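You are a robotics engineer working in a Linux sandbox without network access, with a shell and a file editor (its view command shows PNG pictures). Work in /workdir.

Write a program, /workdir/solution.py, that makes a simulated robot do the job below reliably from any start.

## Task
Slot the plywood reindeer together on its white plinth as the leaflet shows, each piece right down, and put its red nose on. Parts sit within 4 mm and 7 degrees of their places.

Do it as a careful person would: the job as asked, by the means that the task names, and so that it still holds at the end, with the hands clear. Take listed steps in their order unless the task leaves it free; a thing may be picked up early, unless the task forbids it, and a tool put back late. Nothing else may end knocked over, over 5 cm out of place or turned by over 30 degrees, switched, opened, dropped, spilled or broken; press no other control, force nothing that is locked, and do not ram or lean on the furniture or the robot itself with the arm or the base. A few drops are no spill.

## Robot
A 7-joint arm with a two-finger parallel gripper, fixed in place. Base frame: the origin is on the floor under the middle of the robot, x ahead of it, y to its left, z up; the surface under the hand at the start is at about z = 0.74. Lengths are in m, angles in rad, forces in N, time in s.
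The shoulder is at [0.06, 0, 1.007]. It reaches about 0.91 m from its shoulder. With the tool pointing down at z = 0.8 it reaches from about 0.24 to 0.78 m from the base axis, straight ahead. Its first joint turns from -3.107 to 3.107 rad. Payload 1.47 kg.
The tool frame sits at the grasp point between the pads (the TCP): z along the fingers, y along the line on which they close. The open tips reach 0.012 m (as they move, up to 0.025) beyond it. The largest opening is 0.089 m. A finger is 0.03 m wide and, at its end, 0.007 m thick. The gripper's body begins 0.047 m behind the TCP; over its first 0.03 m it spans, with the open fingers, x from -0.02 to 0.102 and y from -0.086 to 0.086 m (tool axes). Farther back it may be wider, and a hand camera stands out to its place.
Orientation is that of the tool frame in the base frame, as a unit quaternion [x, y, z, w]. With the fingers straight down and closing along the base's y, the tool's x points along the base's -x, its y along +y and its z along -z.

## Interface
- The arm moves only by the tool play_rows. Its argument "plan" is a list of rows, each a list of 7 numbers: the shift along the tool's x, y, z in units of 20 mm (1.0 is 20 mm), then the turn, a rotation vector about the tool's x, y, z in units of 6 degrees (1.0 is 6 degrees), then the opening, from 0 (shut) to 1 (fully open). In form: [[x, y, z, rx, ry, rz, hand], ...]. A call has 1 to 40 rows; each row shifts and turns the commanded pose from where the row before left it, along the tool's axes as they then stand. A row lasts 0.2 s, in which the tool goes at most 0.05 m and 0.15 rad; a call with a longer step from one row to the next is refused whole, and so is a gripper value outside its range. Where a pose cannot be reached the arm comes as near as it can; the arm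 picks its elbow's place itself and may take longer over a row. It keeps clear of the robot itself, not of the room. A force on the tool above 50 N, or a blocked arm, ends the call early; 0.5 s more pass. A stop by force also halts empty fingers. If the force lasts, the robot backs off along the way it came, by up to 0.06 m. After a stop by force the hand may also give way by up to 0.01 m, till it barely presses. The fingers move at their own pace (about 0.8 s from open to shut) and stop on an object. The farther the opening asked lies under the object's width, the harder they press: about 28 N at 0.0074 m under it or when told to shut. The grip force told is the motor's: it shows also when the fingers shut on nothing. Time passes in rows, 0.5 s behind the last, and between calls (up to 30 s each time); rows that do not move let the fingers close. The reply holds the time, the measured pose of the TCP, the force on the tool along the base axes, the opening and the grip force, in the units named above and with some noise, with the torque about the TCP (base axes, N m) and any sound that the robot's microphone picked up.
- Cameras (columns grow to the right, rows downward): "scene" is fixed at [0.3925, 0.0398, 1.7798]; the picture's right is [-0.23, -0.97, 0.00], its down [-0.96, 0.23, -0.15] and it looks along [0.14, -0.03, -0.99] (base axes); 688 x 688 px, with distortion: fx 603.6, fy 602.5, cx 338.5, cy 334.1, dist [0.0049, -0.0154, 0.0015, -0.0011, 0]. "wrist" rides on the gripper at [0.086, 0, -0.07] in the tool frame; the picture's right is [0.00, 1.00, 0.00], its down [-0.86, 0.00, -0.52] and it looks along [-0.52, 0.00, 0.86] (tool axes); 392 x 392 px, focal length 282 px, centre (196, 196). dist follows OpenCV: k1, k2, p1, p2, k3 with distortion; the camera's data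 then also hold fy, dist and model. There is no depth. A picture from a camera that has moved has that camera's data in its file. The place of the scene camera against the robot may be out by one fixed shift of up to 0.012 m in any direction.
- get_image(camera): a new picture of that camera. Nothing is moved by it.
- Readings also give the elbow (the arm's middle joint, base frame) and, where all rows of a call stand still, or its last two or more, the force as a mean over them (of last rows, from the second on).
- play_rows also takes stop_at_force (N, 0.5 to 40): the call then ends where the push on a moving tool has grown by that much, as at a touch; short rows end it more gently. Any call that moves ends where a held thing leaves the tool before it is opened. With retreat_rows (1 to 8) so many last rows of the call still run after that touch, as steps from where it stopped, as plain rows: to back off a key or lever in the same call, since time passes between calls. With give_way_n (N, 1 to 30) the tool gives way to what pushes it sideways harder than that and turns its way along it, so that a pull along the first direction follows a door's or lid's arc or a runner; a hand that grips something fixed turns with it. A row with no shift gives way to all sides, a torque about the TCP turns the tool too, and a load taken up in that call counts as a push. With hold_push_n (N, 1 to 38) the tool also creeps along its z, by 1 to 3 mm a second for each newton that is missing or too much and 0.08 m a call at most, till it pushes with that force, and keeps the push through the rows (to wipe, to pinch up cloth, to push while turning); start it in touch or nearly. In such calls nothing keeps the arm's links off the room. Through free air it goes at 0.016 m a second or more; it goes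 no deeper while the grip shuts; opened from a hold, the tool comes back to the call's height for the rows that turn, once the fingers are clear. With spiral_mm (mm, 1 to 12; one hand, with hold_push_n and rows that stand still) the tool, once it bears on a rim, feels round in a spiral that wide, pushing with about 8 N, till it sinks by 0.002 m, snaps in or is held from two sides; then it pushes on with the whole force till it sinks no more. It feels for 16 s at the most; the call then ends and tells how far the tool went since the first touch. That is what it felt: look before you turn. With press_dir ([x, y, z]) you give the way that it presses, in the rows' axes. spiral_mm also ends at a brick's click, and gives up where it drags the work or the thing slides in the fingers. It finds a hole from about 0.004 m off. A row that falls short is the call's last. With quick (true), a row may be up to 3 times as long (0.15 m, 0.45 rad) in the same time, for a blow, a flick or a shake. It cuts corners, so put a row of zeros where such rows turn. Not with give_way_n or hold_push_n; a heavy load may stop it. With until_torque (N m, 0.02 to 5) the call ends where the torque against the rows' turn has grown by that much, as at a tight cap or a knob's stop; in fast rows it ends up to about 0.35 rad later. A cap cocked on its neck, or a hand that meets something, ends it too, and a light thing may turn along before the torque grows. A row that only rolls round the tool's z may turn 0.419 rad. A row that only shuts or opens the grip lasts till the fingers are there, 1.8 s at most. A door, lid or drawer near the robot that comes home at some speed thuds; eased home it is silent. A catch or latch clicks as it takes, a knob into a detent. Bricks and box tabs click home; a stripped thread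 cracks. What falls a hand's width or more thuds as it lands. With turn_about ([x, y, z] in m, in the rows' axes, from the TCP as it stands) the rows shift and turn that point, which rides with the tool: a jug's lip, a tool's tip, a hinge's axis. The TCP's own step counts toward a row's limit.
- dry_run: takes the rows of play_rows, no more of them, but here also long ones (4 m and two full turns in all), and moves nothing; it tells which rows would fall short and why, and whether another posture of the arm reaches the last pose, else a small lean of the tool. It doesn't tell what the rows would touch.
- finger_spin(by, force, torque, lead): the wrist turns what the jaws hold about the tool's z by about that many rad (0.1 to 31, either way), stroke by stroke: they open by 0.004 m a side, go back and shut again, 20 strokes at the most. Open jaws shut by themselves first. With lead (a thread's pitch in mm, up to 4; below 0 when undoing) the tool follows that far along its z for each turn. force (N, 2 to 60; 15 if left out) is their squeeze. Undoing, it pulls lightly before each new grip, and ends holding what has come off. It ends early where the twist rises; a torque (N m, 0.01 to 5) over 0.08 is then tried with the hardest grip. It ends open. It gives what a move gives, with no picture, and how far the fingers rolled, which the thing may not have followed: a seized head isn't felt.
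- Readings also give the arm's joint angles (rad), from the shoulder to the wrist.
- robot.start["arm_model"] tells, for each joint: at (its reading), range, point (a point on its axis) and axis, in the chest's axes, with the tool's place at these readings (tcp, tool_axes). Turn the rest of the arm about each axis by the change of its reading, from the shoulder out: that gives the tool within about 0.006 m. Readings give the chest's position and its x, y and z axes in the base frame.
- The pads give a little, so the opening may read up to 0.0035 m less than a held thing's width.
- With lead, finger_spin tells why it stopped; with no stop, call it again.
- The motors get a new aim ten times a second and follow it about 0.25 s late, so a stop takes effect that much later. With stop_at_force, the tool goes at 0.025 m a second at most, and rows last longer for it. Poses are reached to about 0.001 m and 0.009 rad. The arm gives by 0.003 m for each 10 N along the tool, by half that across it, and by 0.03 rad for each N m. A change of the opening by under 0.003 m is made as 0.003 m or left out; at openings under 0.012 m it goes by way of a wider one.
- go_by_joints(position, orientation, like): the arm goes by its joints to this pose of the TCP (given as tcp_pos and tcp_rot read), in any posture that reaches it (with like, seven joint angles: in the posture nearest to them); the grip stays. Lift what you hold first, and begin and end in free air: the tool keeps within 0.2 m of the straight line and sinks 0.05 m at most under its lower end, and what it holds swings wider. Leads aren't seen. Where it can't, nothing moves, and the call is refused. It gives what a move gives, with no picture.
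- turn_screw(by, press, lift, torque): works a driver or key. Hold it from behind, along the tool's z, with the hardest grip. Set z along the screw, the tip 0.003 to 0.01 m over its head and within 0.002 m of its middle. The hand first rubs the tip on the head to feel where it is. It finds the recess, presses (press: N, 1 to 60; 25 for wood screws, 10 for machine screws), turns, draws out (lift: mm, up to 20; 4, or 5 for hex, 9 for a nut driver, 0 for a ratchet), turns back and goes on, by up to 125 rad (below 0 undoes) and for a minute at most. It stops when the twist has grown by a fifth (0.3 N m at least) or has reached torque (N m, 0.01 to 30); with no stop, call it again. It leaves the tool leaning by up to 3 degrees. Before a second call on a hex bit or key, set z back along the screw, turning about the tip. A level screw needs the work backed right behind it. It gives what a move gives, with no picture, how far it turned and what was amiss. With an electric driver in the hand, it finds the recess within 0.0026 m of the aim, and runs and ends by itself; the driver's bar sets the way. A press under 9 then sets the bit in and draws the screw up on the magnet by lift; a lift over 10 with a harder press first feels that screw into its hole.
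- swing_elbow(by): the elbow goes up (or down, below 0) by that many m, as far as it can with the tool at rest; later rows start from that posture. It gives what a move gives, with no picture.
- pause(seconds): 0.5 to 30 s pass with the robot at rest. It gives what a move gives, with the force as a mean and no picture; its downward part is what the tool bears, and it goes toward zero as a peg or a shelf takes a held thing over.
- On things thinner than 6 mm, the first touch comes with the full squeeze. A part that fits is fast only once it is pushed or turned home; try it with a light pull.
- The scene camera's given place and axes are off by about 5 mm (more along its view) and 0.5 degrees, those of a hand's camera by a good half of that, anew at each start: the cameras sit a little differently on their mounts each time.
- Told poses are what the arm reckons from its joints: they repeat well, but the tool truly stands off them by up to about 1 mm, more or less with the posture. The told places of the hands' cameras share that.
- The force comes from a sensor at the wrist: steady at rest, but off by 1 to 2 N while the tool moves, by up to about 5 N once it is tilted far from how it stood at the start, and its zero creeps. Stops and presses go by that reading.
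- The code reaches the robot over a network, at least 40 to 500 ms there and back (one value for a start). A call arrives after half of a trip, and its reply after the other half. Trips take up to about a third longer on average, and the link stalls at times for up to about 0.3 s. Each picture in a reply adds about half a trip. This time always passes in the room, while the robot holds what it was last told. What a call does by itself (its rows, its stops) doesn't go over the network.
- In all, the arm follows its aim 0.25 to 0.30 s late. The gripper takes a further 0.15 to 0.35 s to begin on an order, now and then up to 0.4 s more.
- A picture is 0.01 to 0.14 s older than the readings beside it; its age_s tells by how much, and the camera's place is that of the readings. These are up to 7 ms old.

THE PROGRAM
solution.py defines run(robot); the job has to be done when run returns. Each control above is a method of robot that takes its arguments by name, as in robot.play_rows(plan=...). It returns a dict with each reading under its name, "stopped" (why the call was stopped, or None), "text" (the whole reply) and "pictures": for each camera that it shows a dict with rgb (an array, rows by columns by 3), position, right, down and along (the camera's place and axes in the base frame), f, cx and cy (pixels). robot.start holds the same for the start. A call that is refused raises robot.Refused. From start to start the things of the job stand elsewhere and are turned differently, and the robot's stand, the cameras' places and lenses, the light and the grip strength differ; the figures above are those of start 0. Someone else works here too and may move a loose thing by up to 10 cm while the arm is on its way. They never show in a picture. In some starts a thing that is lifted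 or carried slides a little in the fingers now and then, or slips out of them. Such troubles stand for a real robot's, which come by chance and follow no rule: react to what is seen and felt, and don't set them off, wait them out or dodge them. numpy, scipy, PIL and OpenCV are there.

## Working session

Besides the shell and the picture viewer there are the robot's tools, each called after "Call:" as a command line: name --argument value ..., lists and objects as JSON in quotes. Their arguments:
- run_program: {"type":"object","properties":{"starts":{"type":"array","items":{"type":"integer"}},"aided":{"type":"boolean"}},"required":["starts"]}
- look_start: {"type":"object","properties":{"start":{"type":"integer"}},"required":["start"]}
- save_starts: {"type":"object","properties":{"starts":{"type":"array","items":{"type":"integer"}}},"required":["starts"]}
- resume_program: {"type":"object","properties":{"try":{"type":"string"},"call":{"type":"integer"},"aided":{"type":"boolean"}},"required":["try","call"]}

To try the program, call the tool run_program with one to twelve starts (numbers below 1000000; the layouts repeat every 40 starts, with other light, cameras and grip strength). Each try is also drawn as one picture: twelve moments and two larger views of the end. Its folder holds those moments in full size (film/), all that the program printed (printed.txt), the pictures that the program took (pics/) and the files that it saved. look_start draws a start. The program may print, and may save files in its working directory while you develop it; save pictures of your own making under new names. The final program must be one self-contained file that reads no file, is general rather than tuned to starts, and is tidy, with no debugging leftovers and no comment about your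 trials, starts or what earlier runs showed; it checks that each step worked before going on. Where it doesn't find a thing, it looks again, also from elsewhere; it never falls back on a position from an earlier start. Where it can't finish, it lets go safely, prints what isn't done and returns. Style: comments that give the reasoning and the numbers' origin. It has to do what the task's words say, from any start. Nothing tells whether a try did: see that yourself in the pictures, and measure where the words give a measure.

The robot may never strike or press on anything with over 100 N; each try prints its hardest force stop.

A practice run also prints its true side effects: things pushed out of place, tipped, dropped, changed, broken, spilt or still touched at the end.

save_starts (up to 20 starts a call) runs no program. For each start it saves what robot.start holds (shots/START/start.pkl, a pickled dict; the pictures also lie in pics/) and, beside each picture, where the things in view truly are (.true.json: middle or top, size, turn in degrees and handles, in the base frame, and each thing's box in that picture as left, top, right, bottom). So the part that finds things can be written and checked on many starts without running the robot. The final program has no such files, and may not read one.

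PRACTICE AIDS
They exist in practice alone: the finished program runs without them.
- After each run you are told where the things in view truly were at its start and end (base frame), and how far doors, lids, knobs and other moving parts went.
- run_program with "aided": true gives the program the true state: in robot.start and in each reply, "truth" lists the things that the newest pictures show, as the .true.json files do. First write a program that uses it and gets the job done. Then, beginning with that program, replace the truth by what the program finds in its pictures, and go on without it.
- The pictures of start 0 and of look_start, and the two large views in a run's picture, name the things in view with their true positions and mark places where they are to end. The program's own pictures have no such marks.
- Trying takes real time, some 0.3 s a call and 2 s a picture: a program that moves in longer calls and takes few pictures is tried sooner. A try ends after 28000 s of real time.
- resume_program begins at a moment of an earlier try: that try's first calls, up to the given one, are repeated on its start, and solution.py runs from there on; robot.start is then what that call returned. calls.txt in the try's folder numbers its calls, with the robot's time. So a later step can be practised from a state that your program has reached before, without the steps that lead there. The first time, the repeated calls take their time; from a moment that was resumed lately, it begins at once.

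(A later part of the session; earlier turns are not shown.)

View /workdir/m.png

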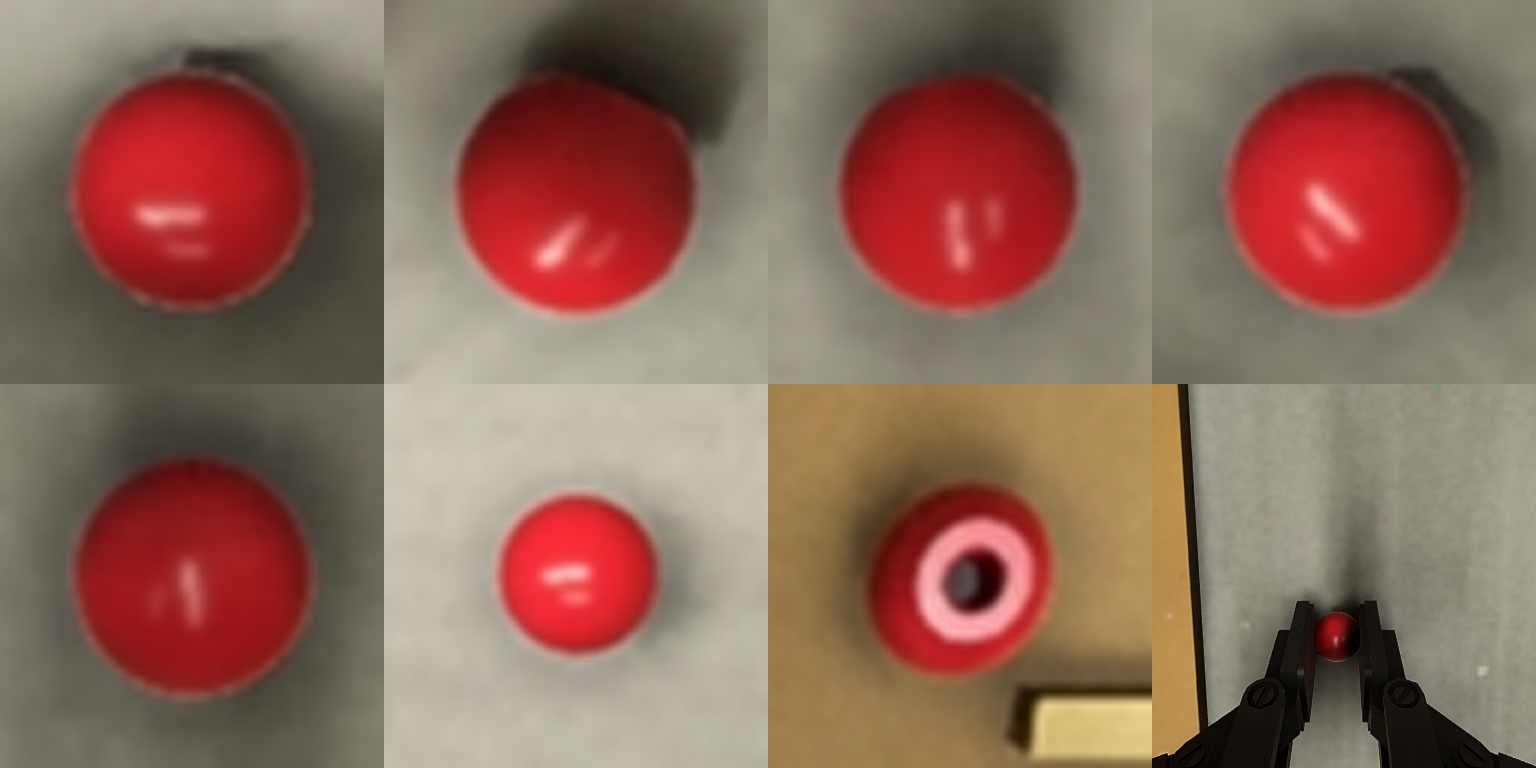

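```bash
cd /workdir && ls && ls src && cat src/a_geom.py src/b_kit.py src/outlines.py
```

```text
asm4.py
dev.py
ex1.py
ex2.py
ex3.py
ex4.py
ex_asm.py
lib.py
m.png
m1.png
mont.py
pics
refine.py
refined.pkl
runs
shots
show.py
solution.py
src
start0
t1.py
t10.py
t2.py
t2b.py
t3.py
t4.py
t5.py
t6.py
t7.py
t8.py
t9.py
tab.py
vis0.py
a_geom.py
b_kit.py
c_vision.py
models0.py
outlines.py
import cv2
import numpy as np
from scipy.spatial.transform import Rotation

# --------------------------------------------------------------------------------------------------
# Poses: 4 x 4 matrices (or stacks of them), in millimetres and degrees
# --------------------------------------------------------------------------------------------------

inv = np.linalg.inv
norm = np.linalg.norm
UP = np.array([0.0, 0.0, 1.0])


def pose(place=(0, 0, 0), **turns):
    """A pose at place, turned about its own axes in the order given: pose(p, z=90, y=10)."""
    T = np.eye(4)
    T[:3, 3] = place
    for axis, angle in turns.items():
        T[:3, :3] = T[:3, :3] @ Rotation.from_euler(axis, angle, degrees=True).as_matrix()
    return T


def twisted(twist):
    """The pose for six numbers, a shift and a rotation vector; or a stack of poses for rows."""
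    twist = np.asarray(twist, float)
    T = np.tile(np.eye(4), twist.shape[:-1] + (1, 1))
    T[..., :3, 3] = twist[..., :3]
    T[..., :3, :3] = Rotation.from_rotvec(twist[..., 3:], degrees=True).as_matrix()
    return T


def twist_of(T):
    return np.r_[T[:3, 3], Rotation.from_matrix(T[:3, :3]).as_rotvec(degrees=True)]


def apply(T, points):
    """Points carried by a pose; for a stack of poses, one set of points for each."""
    points = np.asarray(points, float)
    shift = T[..., :3, 3] if points.ndim == 1 else T[..., None, :3, 3]
    return points @ np.swapaxes(T[..., :3, :3], -1, -2) + shift


def unit(v):
    return v / (norm(v, axis=-1, keepdims=True) + 1e-12)


def dot(a, b):
    return (a * b).sum(-1)


def angle_between(a, b):
    return np.degrees(np.arccos(np.clip(dot(unit(a), unit(b)), -1, 1)))


def heading(direction):
    return np.degrees(np.arctan2(direction[..., 1], direction[..., 0]))


def wrap(angle):
    return (angle + 180) % 360 - 180


def spaced(low, high, step):
    """From low to high, both included, in equal steps no longer than step."""
    return np.linspace(low, high, int(np.ceil(abs(high - low) / step)) + 1)


def lattice(*axes):
    return np.stack(np.meshgrid(*axes, indexing="ij"), -1).reshape(-1, len(axes))


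# --------------------------------------------------------------------------------------------------
# Shapes: what room they take, what they hide, and which of their edges a camera sees
# --------------------------------------------------------------------------------------------------

class Prism:
    """An outline in the x-z plane of frame, given anticlockwise, with a thickness along y."""

    def __init__(self, outline, thick, frame=np.eye(4), holes=(), bevel=0.5, creases=True):
        self.loops = [np.array(outline, float)] + [np.array(hole, float)[::-1] for hole in holes]
        self.corners = np.vstack(self.loops)
        self.sides = np.vstack([np.roll(loop, -1, 0) - loop for loop in self.loops])
        self.half, self.bevel, self.creases = thick / 2, bevel, creases
        self.frame, self.local = frame, inv(frame)
        self.low, self.high = self.corners.min(0), self.corners.max(0)
        self.centre = apply(frame, np.insert((self.low + self.high) / 2, 1, 0))
        self.radius = np.hypot(norm(self.high - self.low) / 2, self.half)
        self.samples = None
        self.skins = {}

    def contains(self, xz):
        a, d = self.corners, self.sides
        x, z = xz[:, :1], xz[:, 1:]
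        crossing = a[:, 0] + (z - a[:, 1]) * d[:, 0] / (d[:, 1] + 1e-9)
        return (((a[:, 1] > z) != (a[:, 1] + d[:, 1] > z)) & (x < crossing)).sum(1) % 2 == 1

    def skin(self, step):
        """Points all over the surface, about step apart."""
        if step not in self.skins:
            rim = np.vstack([a + np.outer(spaced(0, 1, step / norm(d))[:-1], d)
                             for a, d in zip(self.corners, self.sides)])
            face = lattice(*(spaced(a, b, step)[1:-1] for a, b in zip(self.low, self.high)))
            face = face[self.contains(face)]
            points = [np.insert(rim, 1, y, axis=1) for y in spaced(-self.half, self.half, step)]
            points += [np.insert(face, 1, y, axis=1) for y in (-self.half, self.half)]
            self.skins[step] = apply(self.frame, np.vstack(points))
        return self.skins[step]

    def hides(self, eye, points):
        """Whether the prism lies between each point and the eye."""
        hidden = norm(np.cross(self.centre - points, unit(eye - points)), axis=1) < self.radius
        if not hidden.any():
            return hidden
        start = apply(self.local, points[hidden])
        ray = apply(self.local, eye) - start
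        # The stretch of each ray between the two faces, laid into the outline's plane.
        t = (np.array([-self.half, self.half]) - start[:, 1:2]) / (ray[:, 1:2] + 1e-9)
        t = np.clip(np.sort(t), 0, 1)
        p = (start + ray * t[:, :1])[:, ::2]
        d = (ray * (t[:, 1:] - t[:, :1]))[:, None, ::2]
        gap, side = self.corners - p[:, None], self.sides
        det = d[..., 0] * side[:, 1] - d[..., 1] * side[:, 0] + 1e-12
        s = (gap[..., 0] * side[:, 1] - gap[..., 1] * side[:, 0]) / det
        u = (gap[..., 0] * d[..., 1] - gap[..., 1] * d[..., 0]) / det
        crossed = ((s > 0) & (s < 1) & (u >= 0) & (u < 1)).any(1)
        hidden[hidden] = (t[:, 1] > t[:, 0]) & (crossed | self.contains(p))
        return hidden

    def sample_edges(self):
        """Rows of: point, direction, the normals of the two faces that meet there, convex, bevel."""
        across, rows = np.array([0, 1.0, 0]), []
        for loop in self.loops:
            corners = np.insert(loop, 1, 0, axis=1)
            sides = np.roll(corners, -1, 0) - corners
            normals = unit(np.cross(across, sides))
            for corner, side, normal, before in zip(corners, sides, normals, np.roll(normals, 1, 0)):
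                # Samples stay 1 mm off the corners, where the picture's blur bends an edge.
                length = norm(side)
                for s in np.arange(1.25 + (length - 2.5) % 1.5 / 2, length - 1, 1.5):
                    for face in (across, -across):
                        point = corner + side * s / length + face * self.half
                        point -= (face + normal) * self.bevel
                        rows.append([*point, *unit(side), *normal, *face, 1, self.bevel])
                for y in np.linspace(-0.55, 0.55, 5) * self.half:
                    convex = dot(before, side) < 0
                    rows.append([*(corner + across * y), *across, *normal, *before, convex, 0])
        return np.array(rows)

    def edges(self, eye):
        """Edge points that face the eye, their outward normals across the line of sight, and
        which of them lie on the silhouette (the others are creases between two visible faces)."""
        if self.samples is None:
            self.samples = self.sample_edges()
        point, along, n1, n2, convex, bevel = np.split(self.samples, [3, 6, 9, 12, 13], axis=1)
        sight = unit(apply(self.local, eye) - point)
        c1, c2 = dot(n1, sight), dot(n2, sight)
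        rim = (c1 * c2 < 0) & (convex[:, 0] > 0)
        # A crease shows if its faces differ by 25 degrees and neither is seen nearly edge on.
        crease = (np.minimum(c1, c2) > 0.25) & (dot(n1, n2) < 0.9) & self.creases
        out = unit(np.cross(along, sight))
        out *= np.where(dot(out, n1 + n2) < 0, -1, 1)[:, None]
        point = point + bevel * np.where(rim[:, None], out, unit(n1 + n2))
        keep = rim | crease
        return apply(self.frame, point[keep]), out[keep] @ self.frame[:3, :3].T, rim[keep]


def box(x, y, z):
    """The prism between the given limits along each axis."""
    (x0, x1), (y0, y1), (z0, z1) = sorted(x), sorted(y), sorted(z)
    return Prism([(x0, z0), (x1, z0), (x1, z1), (x0, z1)], y1 - y0, pose((0, (y0 + y1) / 2, 0)))


class Ball:
    """A ball that stands on a flat in the plane z = 0, with a hole in the middle of the flat."""

    def __init__(self, radius, height, hole):
        self.radius, self.hole = radius, hole
        self.centre = np.array([0, 0, height - radius])
        self.flat = np.sqrt(radius ** 2 - self.centre[2] ** 2)

    def skin(self, step):
        count = int(4 * np.pi * (self.radius / step) ** 2)
        z, turn = np.linspace(-1, 1, count), 2.39996 * np.arange(count)  # the golden angle
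        r = np.sqrt(1 - z * z)
        points = self.centre + self.radius * np.c_[r * np.cos(turn), r * np.sin(turn), z]
        points[:, 2] = np.maximum(points[:, 2], 0)
        return points

    def hides(self, eye, points):
        ray, to_centre = unit(eye - points), self.centre - points
        return (dot(ray, to_centre) > 3) & (norm(np.cross(to_centre, ray), axis=1) < self.radius)

    def edges(self, eye):
        turn = np.radians(np.arange(0, 360, 6.0))[:, None]
        sight, sine = unit(eye - self.centre), self.radius / norm(eye - self.centre)
        a = unit(np.cross(sight, [0.36, 0.48, 0.8]))
        ring = np.cos(turn) * a + np.sin(turn) * np.cross(sight, a)
        out = sine * sight + np.sqrt(1 - sine ** 2) * ring
        point = self.centre + self.radius * out
        keep = point[:, 2] > 0
        return point[keep], out[keep], np.ones(keep.sum(), bool)


# --------------------------------------------------------------------------------------------------
# The kit. All measures were taken from wrist pictures rectified onto the faces of the parts.
# A piece's frame has x along the ply, y across it and z up, with the origin at its lower edge.
# --------------------------------------------------------------------------------------------------

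def mirrored(half):
    return half + [(-x, z) for x, z in reversed(half)]


def rounded(length, width, radius):
    """The outline of a rectangle with round corners."""
    return [(sx * (length / 2 - radius) + radius * np.cos(np.radians(start + a)),
             sz * (width / 2 - radius) + radius * np.sin(np.radians(start + a)))
            for sx, sz, start in ((1, 1, 0), (-1, 1, 90), (-1, -1, 180), (1, -1, 270))
            for a in (0, 22.5, 45, 67.5, 90)]


PLY = 9.0
#OUTLINES
NOSE = Ball(radius=10.5, height=19.0, hole=3.0)


class Thing:
    """Something in the room. Its shapes are matched with pictures; its rest only takes up room."""

    def __init__(self, name, colour, shapes, rest=()):
        self.name, self.colour = name, colour
        self.shapes, self.solids = shapes, [*shapes, *rest]
        self.pose = None  # unknown; else in the base frame, or in the tool frame while it is held
        self.held = False

    def pose_in(self, picture):
        return picture.tool @ self.pose if self.held else self.pose

    def skin(self, step):
        return np.vstack([solid.skin(step) for solid in self.solids])


def make_plinth():
    """Two tiers; the origin is in the middle of the top, with x toward the reindeer's head."""
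    mortises = [[(x - 5.2, z - 8.5), (x + 5.2, z - 8.5), (x + 5.2, z + 8.5), (x - 5.2, z + 8.5)]
                for x in (-45, 45) for z in (-34, 34)]
    upper = Prism(rounded(204, 114, 15), 20, pose((0, 0, -10), x=90), mortises, creases=False)
    lower = Prism(rounded(210, 120, 18), 14, pose((0, 0, -19), x=90), creases=False)
    return Thing("plinth", "white", [upper], [lower])


def fingertip(opening):
    """How far the tips reach beyond the TCP: the fingers swing on links 55 mm long."""
    return np.sqrt(55.0 ** 2 - (opening / 2 - 8.9) ** 2) - 30.0


def finger_boxes(opening):
    """The two fingers in the tool frame: thin ends, thick roots, and the links behind them."""
    tip, y = fingertip(opening), opening / 2
    limits = [((-15, 15), (y, y + 7), (tip - 14, tip)),
              ((-15, 15), (y, y + 14), (tip - 50, tip - 14)),
              ((-18, 18), (y, y + 26), (tip - 60, tip - 48)),
              ((-18, 18), (y, y + 52 - opening / 9), (tip - 105, tip - 60))]
    return [box(x, np.multiply(y, side), z) for x, y, z in limits for side in (-1, 1)]
LEGS=[(8.5,58),(15,49),(26,13),(26,2),(28,0),(40,0),(42,2),(42,12),(30,68),(28.5,93),(21,102),(6.5,102),(5,100),(5,80)]
SADDLE=[(5,25),(5,1.5),(6.5,0),(27,0),(29,2),(28.7,27),(18,46)]
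EARS=[(5,12),(5,1.5),(6.5,0),(13,0),(17,10),(34,14.5),(44.5,29.5),(27.5,31),(14.5,25)]
ANTLERS=[(5,14.3),(5,1.5),(6.5,0),(15.5,0),(15.5,26),(24.5,41),(45,49.5),(52.3,66),(50.5,69),(47.5,70.5),(44,70),(41.5,66.5),(37.5,56),(31,53.2),(29.5,57),(32,65),(28.7,87),(26.5,90),(23.5,91),(20.5,89.5),(19,86),(21,73),(14,76.5),(10.5,76),(8.3,73),(9.5,68),(19.5,59.5),(18,48),(5.5,27)]
BODY=[(-65,0),(-51.5,0),(-50,1.5),(-50,22),(-40,22),(-40,1.5),(-38.5,0),(38.5,0),(40,1.5),(40,22),(50,22),(50,1.5),(51.5,0),(60,0),(75.5,17.5),(79,61),(87,83.5),(123.5,84),(132.5,91),(132,104),(108.5,104),(99.5,113),(97,126),(90,126),(88.7,124),(88.7,114),(78.7,114),(78.7,124),(77.4,126),(66,126),(64.7,124),(64.7,116),(54.7,116),(54.7,124),(53.4,126),(44.7,126),(41,108),(38.3,70),(28.3,56),(-1.5,56),(-3,54),(-3,44),(-13,44),(-13,54),(-14.5,56),(-58.5,56),(-73,69.5),(-87.5,74.5),(-86,60.5),(-77.3,47.5),(-79,14)]
```

```bash
cd /workdir && cat src/c_vision.py dev.py lib.py
```

```text
# --------------------------------------------------------------------------------------------------
# Seeing
# --------------------------------------------------------------------------------------------------

# The wrist camera in the tool frame, as given; its axes are the picture's right, down and along.
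MOUNT = pose((86, 0, -70), y=-31.1, z=90)


def ramp(value, low, high):
    """0 at low, 1 at high, straight in between."""
    return np.clip((value - low) / (high - low), 0, 1)


def colour_share(rgb, colour, white):
    """For each pixel, how surely it has the kit's colour of that name (0 to 1).

    Shade leaves the ratios of the channels nearly alone. As (log R/G, log G/B) counted from white,
    the board lies near (0.22, 0.48), brown (0.65, 0.6), red (1.6, 0), cream (0.07, 0.23)."""
    log = np.log(rgb + 6)
    a, b = log[..., 0] - log[..., 1] - white[0], log[..., 1] - log[..., 2] - white[1]
    light = rgb.max(-1)
    if colour == "brown":
        return ramp(a - 0.45 * np.maximum(b, 0.15), 0.10, 0.20) * ramp(a - b, 0.55, 0.35) * ramp(light, 16, 28)
    if colour == "red":
        return ramp(a - np.maximum(b, 0), 0.35, 0.55) * ramp(light, 20, 35)
    if colour == "cream":
        return ramp(b, 0.06, 0.12) * ramp(b, 0.42, 0.32) * ramp(a, 0.25, 0.17) * ramp(light, 40, 70)
    return ramp(np.hypot(a, b), 0.2, 0.12) * ramp(light, 90, 140)


class Picture:
    """A wrist picture, with the pose of the tool and the fingers' opening as it was taken."""

    def __init__(self, raw, tcp, opening):
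        self.rgb = raw["rgb"].astype(np.float32)
        self.f, self.centre = raw["f"], np.array([raw["cx"], raw["cy"]]) - 0.5
        # The camera's axes are told more finely than the tool's; its place less steadily.
        axes = Rotation.from_matrix(np.array([raw["right"], raw["down"], raw["along"]]).T)
        self.tool = pose(tcp)
        self.tool[:3, :3] = axes.as_matrix() @ MOUNT[:3, :3].T
        self.fingers = Thing("fingers", None, [], finger_boxes(opening))
        self.fingers.pose = self.tool
        self.shares = {}

    def shows(self, pixels, margin=0):
        return ((pixels >= margin) & (pixels <= np.array(self.rgb.shape[1::-1]) - 1 - margin)).all(-1)


def read(image, pixels, smooth=cv2.INTER_LINEAR):
    """The image's values at a table of pixel positions."""
    return cv2.remap(image, pixels.astype(np.float32), None, smooth, borderMode=cv2.BORDER_REPLICATE)


class Eyes:
    """Finds things of known shape in wrist pictures and measures their poses."""

    def __init__(self, things):
        self.things = things
        self.mount = MOUNT
        self.white = np.array([0.0, 0.07])

    def share(self, picture, colour):
        if colour not in picture.shares:
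            picture.shares[colour] = colour_share(
                cv2.GaussianBlur(picture.rgb, (0, 0), 0.6), colour, self.white).astype(np.float32)
        return picture.shares[colour]

    def eye(self, picture):
        return apply(picture.tool, self.mount[:3, 3])

    def project(self, picture, points, mount=None):
        p = apply(inv(picture.tool @ (self.mount if mount is None else mount)), points)
        return p[..., :2] / np.maximum(p[..., 2:], 1) * picture.f + picture.centre

    def hidden(self, picture, points, things):
        """Which of the points (base frame) lie behind one of the things."""
        hidden = np.zeros(len(points), bool)
        for thing in things:
            local = inv(thing.pose_in(picture))
            eye, own = apply(local, self.eye(picture)), apply(local, points)
            for solid in thing.solids:
                hidden[~hidden] = solid.hides(eye, own[~hidden])
        return hidden

    def visible_edges(self, thing, picture):
        """Edge points (the thing's frame), their pixels, outward normals there, silhouette flags."""
        T = thing.pose_in(picture)
        eye = apply(inv(T), self.eye(picture))
        point, out, rim = map(np.concatenate, zip(*(shape.edges(eye) for shape in thing.shapes)))
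        pixels = self.project(picture, apply(T, point))
        others = [t for t in self.things if t.pose is not None and t is not thing] + [picture.fingers]
        # Both sides of an edge must be in sight, or another thing's edge would be taken for it.
        keep = picture.shows(pixels, 5)
        keep[keep] = ~self.hidden(picture, apply(T, point + 0.8 * out)[keep], others + [thing])
        keep[keep] = ~self.hidden(picture, apply(T, point - 1.0 * out + 1.5 * unit(eye - point))[keep], others)
        point, out, rim, pixels = point[keep], out[keep], rim[keep], pixels[keep]
        along = np.cross(out, unit(eye - point))
        tangent = unit(self.project(picture, apply(T, point + 0.1 * along)) - pixels)
        normals = tangent[:, ::-1] * [1, -1]
        normals *= np.sign(dot(normals, self.project(picture, apply(T, point + 0.1 * out)) - pixels))[:, None]
        return point, pixels, normals, rim

    def find_edges(self, picture, colour, pixels, normals, rim, reach):
        """Looks along each normal, up to reach pixels each way, for a step that has the thing's
        colour on its inner side. Gives its offset, and how much to trust it (0 to 1)."""
        s = np.arange(-reach - 2.5, reach + 2.6, 0.5)
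        line = pixels[:, None] + s[:, None] * normals[:, None]
        aside = (normals[:, ::-1] * [1, -1])[:, None]
        rgb = sum(read(picture.rgb, line + k * aside, cv2.INTER_CUBIC) for k in (-1, 0, 1)) / 3
        share = read(self.share(picture, colour), line)
        step = norm(rgb[:, 5:-3] - rgb[:, 3:-5], axis=2)
        before, here, after = step[:, :-2], step[:, 1:-1], step[:, 2:]
        inner, outer, s = share[:, 1:-9], share[:, 9:-1], s[5:-5]
        # Grain alone makes steps of about 2 grey levels in the dark and 2 % in the light.
        clear = here / (3 + 0.03 * rgb[:, 5:-5].max(2))
        trust = clear ** 2 / (clear ** 2 + 4) * (clear > 0.8) * (here >= before) * (here > after)
        trust *= np.where(rim[:, None], (0.15 + 0.85 * inner) * (1 - 0.6 * outer), 0.4 * inner * outer)
        rows, best = np.arange(len(pixels)), (trust * np.sqrt(here) * np.exp(-(s / reach) ** 2)).argmax(1)
        a, b, c = before[rows, best], here[rows, best], after[rows, best]
        peak = np.clip((a - c) / np.minimum(2 * (a - 2 * b + c), -1e-6), -0.5, 0.5)
        return s[best] + 0.5 * peak, trust[rows, best]

    def fit(self, group, pictures, sigma, reaches=(6, 3, 2), about=None, calibrate=False):
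        """Moves the things of the group, as one, till their edges lie on those in the pictures.

        sigma tells how well the pose was known before: three shifts and three turns, in the frame
        about (the first thing's, if left out). With calibrate the camera's mount is fitted too.
        Gives the share of the visible silhouette that was found in its place."""
        about = group[0].pose if about is None else about
        before, mount = [thing.pose for thing in group], self.mount
        sigma = np.r_[sigma, [4, 4, 4, 0.6, 0.6, 0.6] if calibrate else []]
        x, agreement = np.zeros(len(sigma)), 0.0

        def moved(x):
            return about @ twisted(x[:6]) @ inv(about), mount @ twisted(x[6:]) if calibrate else mount

        def misses(x):
            move, camera = moved(x)
            return np.concatenate([
                dot(self.project(picture, apply(parent @ move, points), camera) - found, normals)
                for picture, parent, points, found, normals, _, _ in seen])

        for reach in reaches:
            seen = []
            for picture in pictures:
                for thing, first in zip(group, before):
                    points, pixels, normals, rim = self.visible_edges(thing, picture)
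                    if len(points):
                        offset, trust = self.find_edges(picture, thing.colour, pixels, normals, rim, reach)
                        seen.append((picture, picture.tool if thing.held else np.eye(4), apply(first, points),
                                     pixels + offset[:, None] * normals, normals, trust, rim))
            if not seen:
                return 0.0
            trust, rim = np.concatenate([s[5] for s in seen]), np.concatenate([s[6] for s in seen])
            miss = misses(x)
            slopes = np.stack([(misses(x + 0.01 * e) - miss) / 0.01 for e in np.eye(len(x))], 1)
            # An edge is found to 0.2 px, but its neighbours share its error: each counts as 1 px.
            change = np.zeros(len(x))
            for width in np.geomspace(reach, reach / 4, 6):
                weight = trust / (1 + ((miss + slopes @ change) / width) ** 2) ** 2
                normal = slopes.T @ (weight[:, None] * slopes) + np.diag(sigma ** -2.0)
                change = -np.linalg.solve(normal, slopes.T @ (weight * miss) + x / sigma ** 2)
            x = x + change
            move, self.mount = moved(x)
            for thing, first in zip(group, before):
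                thing.pose = move @ first
            good = (abs(miss + slopes @ change) < 1.0) & (trust > 0.2)
            agreement = good[rim].sum() / max(rim.sum(), 20)
            self.last = (x, np.sqrt(np.diag(inv(normal))), rim.sum(), np.sqrt(np.mean((miss + slopes @ change)[good] ** 2)))
        return agreement
import pickle,glob,re,sys,time,os
def source(parts):
    s=''.join(open(f'/workdir/src/{p}.py').read() for p in parts)
    return s.replace('#OUTLINES\n',open('/workdir/src/outlines.py').read())
exec(source(['a_geom','b_kit','c_vision']))
np.set_printoptions(precision=2,suppress=True,linewidth=170)
def pic(f):
    d=pickle.load(open(f,'rb')); p=Picture(d['pictures']['wrist'],np.array(d['tcp_pos'])*1000,d['width']*1000); p.d=d; p.name=os.path.basename(f); return p
def overlay(E,p,things,sc=3,reach=2):
    im=cv2.resize((255*(p.rgb/255)**0.8).astype(np.uint8),None,fx=sc,fy=sc,interpolation=cv2.INTER_CUBIC)
    for t in things:
        if t.pose is None or not t.shapes: continue
        pts,px,n,rim=E.visible_edges(t,p)
        if not len(pts): continue
        off,tr=E.find_edges(p,t.colour,px,n,rim,reach)
        for q,o,w,r in zip(px,off,tr,rim):
            c=((0,255,0) if r else (0,255,255)) if (abs(o)<1 and w>(0.2 if r else 0.1)) else ((255,0,255) if r else (0,0,255))
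            cv2.circle(im,tuple(np.round(((q+0.5)*sc-0.5)*16).astype(int)),12 if sc>1.5 else 4,c,-1,cv2.LINE_AA,4)
    im=np.ascontiguousarray(im[::-1,::-1]); cv2.putText(im,getattr(p,'name',''),(4,14),0,0.5,(255,255,0)); return im
def sheet(ims,cols,f='m.png'):
    h=max(i.shape[0] for i in ims); w=max(i.shape[1] for i in ims)
    W=np.zeros((h*((len(ims)+cols-1)//cols),w*cols,3),np.uint8)
    for k,i in enumerate(ims): W[k//cols*h:k//cols*h+i.shape[0],k%cols*w:k%cols*w+i.shape[1]]=i
    cv2.imwrite(f,W[...,::-1])
def rect(E,p,T,ur,vr,sc=6,y=0,gamma=0.7,step=10):
    U,V=np.meshgrid(np.arange(ur[0],ur[1],1/sc),np.arange(vr[1],vr[0],-1/sc))
    X=apply(T,np.stack([U,0*U+y,V],-1).reshape(-1,3)); q=E.project(p,X).reshape(*U.shape,2)
    im=np.clip(read(p.rgb,q,cv2.INTER_CUBIC),0,255)
    from vis0 import grid
    return grid(im,ur,vr,sc,step,gamma)
import numpy as np, pickle, time
from scipy.spatial.transform import Rotation as Rot
def pose(p=(0,0,0),**turns):
    T=np.eye(4); T[:3,3]=p
    for ax,a in turns.items(): T[:3,:3]=T[:3,:3]@Rot.from_euler(ax,a,degrees=True).as_matrix()
    return T
inv=np.linalg.inv
def tool(p,yaw,lean=0): return pose(p,z=yaw,y=180-lean)
def viewpose(target,dist,yaw,pitch):
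    T=tool((0,0,0),yaw,pitch-31.1); R=T[:3,:3]
    T[:3,3]=np.array(target)-R@np.array([-0.5165,0,0.8563])*dist-R@[86,0,-70]
    return T
class Arm:
    def __init__(s,robot):
        s.r=robot; s.last=robot.start; s.hand=1.0; s.aim=s.T
    @property
    def T(s):
        T=pose(np.array(s.last['tcp_pos'])*1000); T[:3,:3]=Rot.from_quat(s.last['tcp_rot']).as_matrix(); return T
    def joints(s,T,like):
        s.last=s.r.go_by_joints(position=list(map(float,T[:3,3]/1000)),orientation=list(map(float,Rot.from_matrix(T[:3,:3]).as_quat())),like=like); s.aim=T.copy()
    def go(s,*Ts,step=40,settle=0,**k):
        rows=[]; A=s.aim
        for B in Ts:
            rv=Rot.from_matrix(A[:3,:3].T@B[:3,:3]).as_rotvec(); d=B[:3,3]-A[:3,3]
            n=max(1,int(np.ceil(max(np.linalg.norm(d)/step,np.linalg.norm(rv)/0.14))))
            for i in range(n):
                Ri=A[:3,:3]@Rot.from_rotvec(rv*i/n).as_matrix()
                rows.append([float(v) for v in [*(Ri.T@d/n/20),*(np.degrees(rv)/n/6),s.hand]])
            A=B
        rows+=[[0,0,0,0,0,0,s.hand]]*settle
        for i in range(0,len(rows),40): s.last=s.r.play_rows(plan=rows[i:i+40],**k)
        if s.last['stopped']:
            u=d/(np.linalg.norm(d)+1e-9); A=A.copy(); A[:3,3]+=u*(u@(s.T[:3,3]-A[:3,3]))
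        s.aim=A.copy()
        if np.linalg.norm(s.T[:3,3]-A[:3,3])>20: print(s.last['text'],A); raise SystemExit
        return s.last
    def by(s,d,**k): return s.go(pose(d)@s.aim,**k)
    def grip(s,w):
        s.hand=float(np.clip(w/88.8,0,1))
        s.last=s.r.play_rows(plan=[[0,0,0,0,0,0,s.hand]])
        return s.last
    def snap(s,name,cam='wrist'):
        r={**s.last,**s.r.get_image(camera=cam)}
        pickle.dump(r,open(name+'.pkl','wb'))
        return r
    def st(s,tag): 
        l=s.last; print(tag.ljust(8),l['t'],np.round(s.T[:3,3],1),np.round(s.T[:3,3]-s.aim[:3,3],1),l['ft_force'],l['wrist_torque'],l['width'],l['grip_force'],(l['stopped'] or '')[:60],l.get('sound',''))
def slack(T):
    d=T[:3,3]-247*T[:3,2]-[60,0,1007]; a=d@T[:3,2]; b=np.sqrt(d@d-a*a)
    return 649-np.hypot(a,b-76)
```

```bash
cd /workdir && cat ex2.py show.py; ls runs; ls shots/0 shots/0/pics; cat shots/0/pics/*scene*.true.json | head -c 3000
```

```text
def run(robot):
    a=Arm(robot)
    a.hand=1; a.joints(tool((500,10,1050),180),[0,0,0,1.8,0,1.35,0])
    def truth(cam='scene'):
        t=robot.get_image(camera=cam)['truth']; return t['things'] if isinstance(t,dict) else t
    pl=[x for x in truth()+truth('wrist') if 'plinth' in x['name']][0]
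    px,py=np.array(pl['centre'][:2])*1000
    P=pose((px,py,774.8),z=-90)
    log=open('log.txt','w')
    def say(*x): print(*x,file=log,flush=True)
    def tell(tag):
        say(tag,[(x['name'].split()[-1],np.round(np.array(x['centre'])*1000-[px,py,0]).astype(int).tolist(),x['yaw'],x['tilt']) for x in truth() if 'board' not in x['name'] and 'leaflet' not in x['name']])
    def rel(name,tag):
        r=a.snap(name+'_'+tag); t=r['truth']; t=t['things'] if isinstance(t,dict) else t
        c=[x for x in t if name[:3] in x['name'].split()[-1]]
        if not c: return None,None
        x=min(c,key=lambda x:np.linalg.norm(np.array(x['centre'])*1000-a.T[:3,3]))
        return np.array(x['centre'])*1000-a.T[:3,3],(x['yaw'],x['tilt'])
    state={'ok':True}
    def job(name,src,G,dst,lift,enter,short,carry,opening=30):
        a.hand=opening/88.8
        up=a.aim.copy(); up[2,3]=max(up[2,3],min(carry,1000))
        T=src@G; H=T.copy(); H[2,3]=max(T[2,3]+lift,min(carry,900)); M=H.copy(); M[2,3]=up[2,3]
        while slack(M)<15: M[:2,3]*=0.98
        a.go(up,M,pose((0,0,30))@T,settle=1); a.snap(name+'_pre')
        a.go(T,step=10,settle=1); a.grip(0); r0,o0=rel(name,'grip'); t0=a.last['t']
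        say(name,'grip',a.last['grip_force'],r0 if r0 is None else r0.round(0),o0)
        T2=dst@G; H2=T2.copy(); H2[2,3]=carry; M[2,3]=carry
        while slack(M)<15: M[:2,3]*=0.98
        W=[(pose((0,0,lift))@T,10),(M,20),(H2,20),(pose((0,0,enter+14))@T2,10)]
        if not state['ok']: W=W[:3]+[(M,20),(pose((0,0,lift+10))@T,20)]
        for k,(W,step) in enumerate(W):
            try: a.go(W,step=step)
            except SystemExit: pass
            if a.last['stopped']:
                say('  STOP',name,k,round(a.last['t']-t0,1),(a.T[:3,3]-T[:3,3]).round(),a.last['stopped'][:50]); a.aim=a.T; a.grip(opening); a.snap(name+'_lost'); tell('  lost')
                if name[:3] in('leg','bod'): state['ok']=False
                return
            r,o=rel(name,f'w{k}')
            if r is not None and r0 is not None and (np.abs(r-r0).max()>1.6 or o!=o0): say('  slid',k,round(a.last['t']-t0,1),(r-r0).round(0),o)
        if not state['ok']:
            a.go(pose((0,0,6))@T,step=4,stop_at_force=5); a.grip(opening); a.by((0,0,45),step=15); return
        T=T2
        if r is not None and r0 is not None and np.abs(r-r0).max()>1.6: T=pose(np.where(abs(r-r0)>1.6,r0-r,0))@T
        for d in [(0,0),(-.8,0),(.8,0),(0,.8),(0,-.8),(-1.6,0),(1.6,0)]:
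            a.go(pose((*d,enter+3))@T,step=4,settle=1)
            a.go(pose((*d,short))@T,step=2,stop_at_force=5)
            if a.T[2,3]-T[2,3]<max(short,0)+4.5: break
        else:
            say('  FAILED',name); state['ok']=False
        a.grip(opening)
        a.by((0,0,45),step=15,settle=1); a.snap(name+'_after')
    X=lambda x,y,z=0:pose((px+x,py+y,749),z=z)
    Z=pose(z=90)
    B=P@pose((0,0,46))
    job('leg1',X(-15,265),tool((0,0,85),180),P@pose((45,0,-12))@Z,25,12,0,910)
    job('leg2',X(-15,325),tool((0,0,85),180),P@pose((-45,0,-12))@Z,25,12,0,910)
    job('body',X(115,274.5,-90),tool((10,0,56),0,0 if px<600 else -10),B,25,44,0,950)
    job('saddle',X(-15,-255),tool((0,0,52),180),B@pose((-8,0,19))@Z,30,37,14,1020,22)
    job('ears',X(-15,-320),tool((0,0,39),180),B@pose((59.8,0,104))@Z,30,22,10,1020,22)
    job('antlers',X(-15,-190),tool((0,0,44),180),B@pose((83.7,0,100))@Z,30,26,10,1030,16)
    up=a.aim.copy(); up[2,3]=1050
    while slack(up)<15: up[:2,3]*=0.98
    a.go(up,tool((px,py-160,1000),135))
    job('nose',pose((px+105,py-225,757),z=-90),tool((0,0,2.5+24),180),B@pose((121,0,104)),20,10,-1,980,34)
    a.by((0,0,40)); tell('end')
import sys,pickle,numpy as np
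from PIL import Image,ImageDraw
def load(f): return pickle.load(open(f,'rb'))
def show(files,cols,scale,out='m.png',rot=True):
    ims=[]
    for f in files:
        d=load(f); p=list(d['pictures'].values())[0]
        im=Image.fromarray(p['rgb'])
        if rot and 'wrist' in d['pictures']: im=im.rotate(180)
        im=im.resize((int(392*scale),)*2,Image.LANCZOS); ImageDraw.Draw(im).text((4,4),f.split('/')[-1],fill=(255,255,0)); ims.append(im)
    w=ims[0].width
    W=Image.new('RGB',(w*cols,w*((len(ims)+cols-1)//cols)))
    for i,im in enumerate(ims): W.paste(im,(i%cols*w,i//cols*w))
    W.save(out)
if __name__=='__main__':
    show([f'{sys.argv[3]}/{n}.pkl' for n in sys.argv[4:]],int(sys.argv[1]),float(sys.argv[2]))
002_start1
004_start0
005_start0
006_start0
007_start0
008_start0
009_start0
010_start0
011_start0
012_start0
013_start0
014_start0
014_start1
014_start2
014_start3
015_start10
015_start11
015_start12
015_start4
015_start5
015_start7
015_start8
015_start9
016_start4
017_start4
018_start4
shots/0:
pics
start.pkl

shots/0/pics:
000_scene.json
000_scene.png
000_scene.true.json
000_wrist.json
000_wrist.png
000_wrist.true.json
{"time_s": 0.0, "things": [{"name": "pair of reindeer legs", "centre": [0.567, 0.335, 0.8], "size": [0.009, 0.084, 0.102], "yaw": -90.0, "tilt": 0, "foot_top_z": [0.749, 0.851], "box": [126, 336, 157, 386]}, {"name": "pair of reindeer legs", "centre": [0.567, 0.275, 0.8], "size": [0.009, 0.084, 0.102], "yaw": -90.0, "tilt": 0, "foot_top_z": [0.749, 0.851], "box": [164, 328, 191, 377]}, {"name": "reindeer body", "centre": [0.697, 0.262, 0.812], "size": [0.222, 0.009, 0.126], "yaw": -90.0, "tilt": 0, "foot_top_z": [0.749, 0.875], "box": [98, 246, 232, 294]}, {"name": "reindeer saddle", "centre": [0.567, -0.245, 0.772], "size": [0.009, 0.058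, 0.046], "yaw": -90.0, "tilt": 0, "foot_top_z": [0.749, 0.795], "box": [473, 265, 490, 301]}, {"name": "reindeer ears", "centre": [0.567, -0.31, 0.764], "size": [0.009, 0.089, 0.031], "yaw": -90.0, "tilt": 0, "foot_top_z": [0.749, 0.78], "box": [509, 247, 529, 299]}, {"name": "reindeer antlers", "centre": [0.567, -0.18, 0.794], "size": [0.009, 0.105, 0.091], "yaw": -90.0, "tilt": 0, "foot_top_z": [0.749, 0.84], "box": [438, 254, 460, 316]}, {"name": "reindeer nose", "centre": [0.687, -0.215, 0.766], "size": [0.021, 0.021, 0.019], "yaw": -90.0, "tilt": 0, "foot_top_z": [0.757, 0.776], "box": [440, 216, 452, 228]}, {"name": "reindeer plinth", "centre": [0.582, 0.01, 0.762], "size": [0.21, 0.12, 0.026], "yaw": -90.0, "tilt": 0, "foot_top_z": [0.749, 0.775], "box": [269, 264, 389, 355]}, {"name": "reindeer work board", "centre": [0.637, 0.01, 0.752], "size": [0.76, 0.3, 0.025], "yaw": -90.0, "tilt": 0, "foot_top_z": [0.74, 0.765], "box": [97, 155, 560, 415]}]}
```

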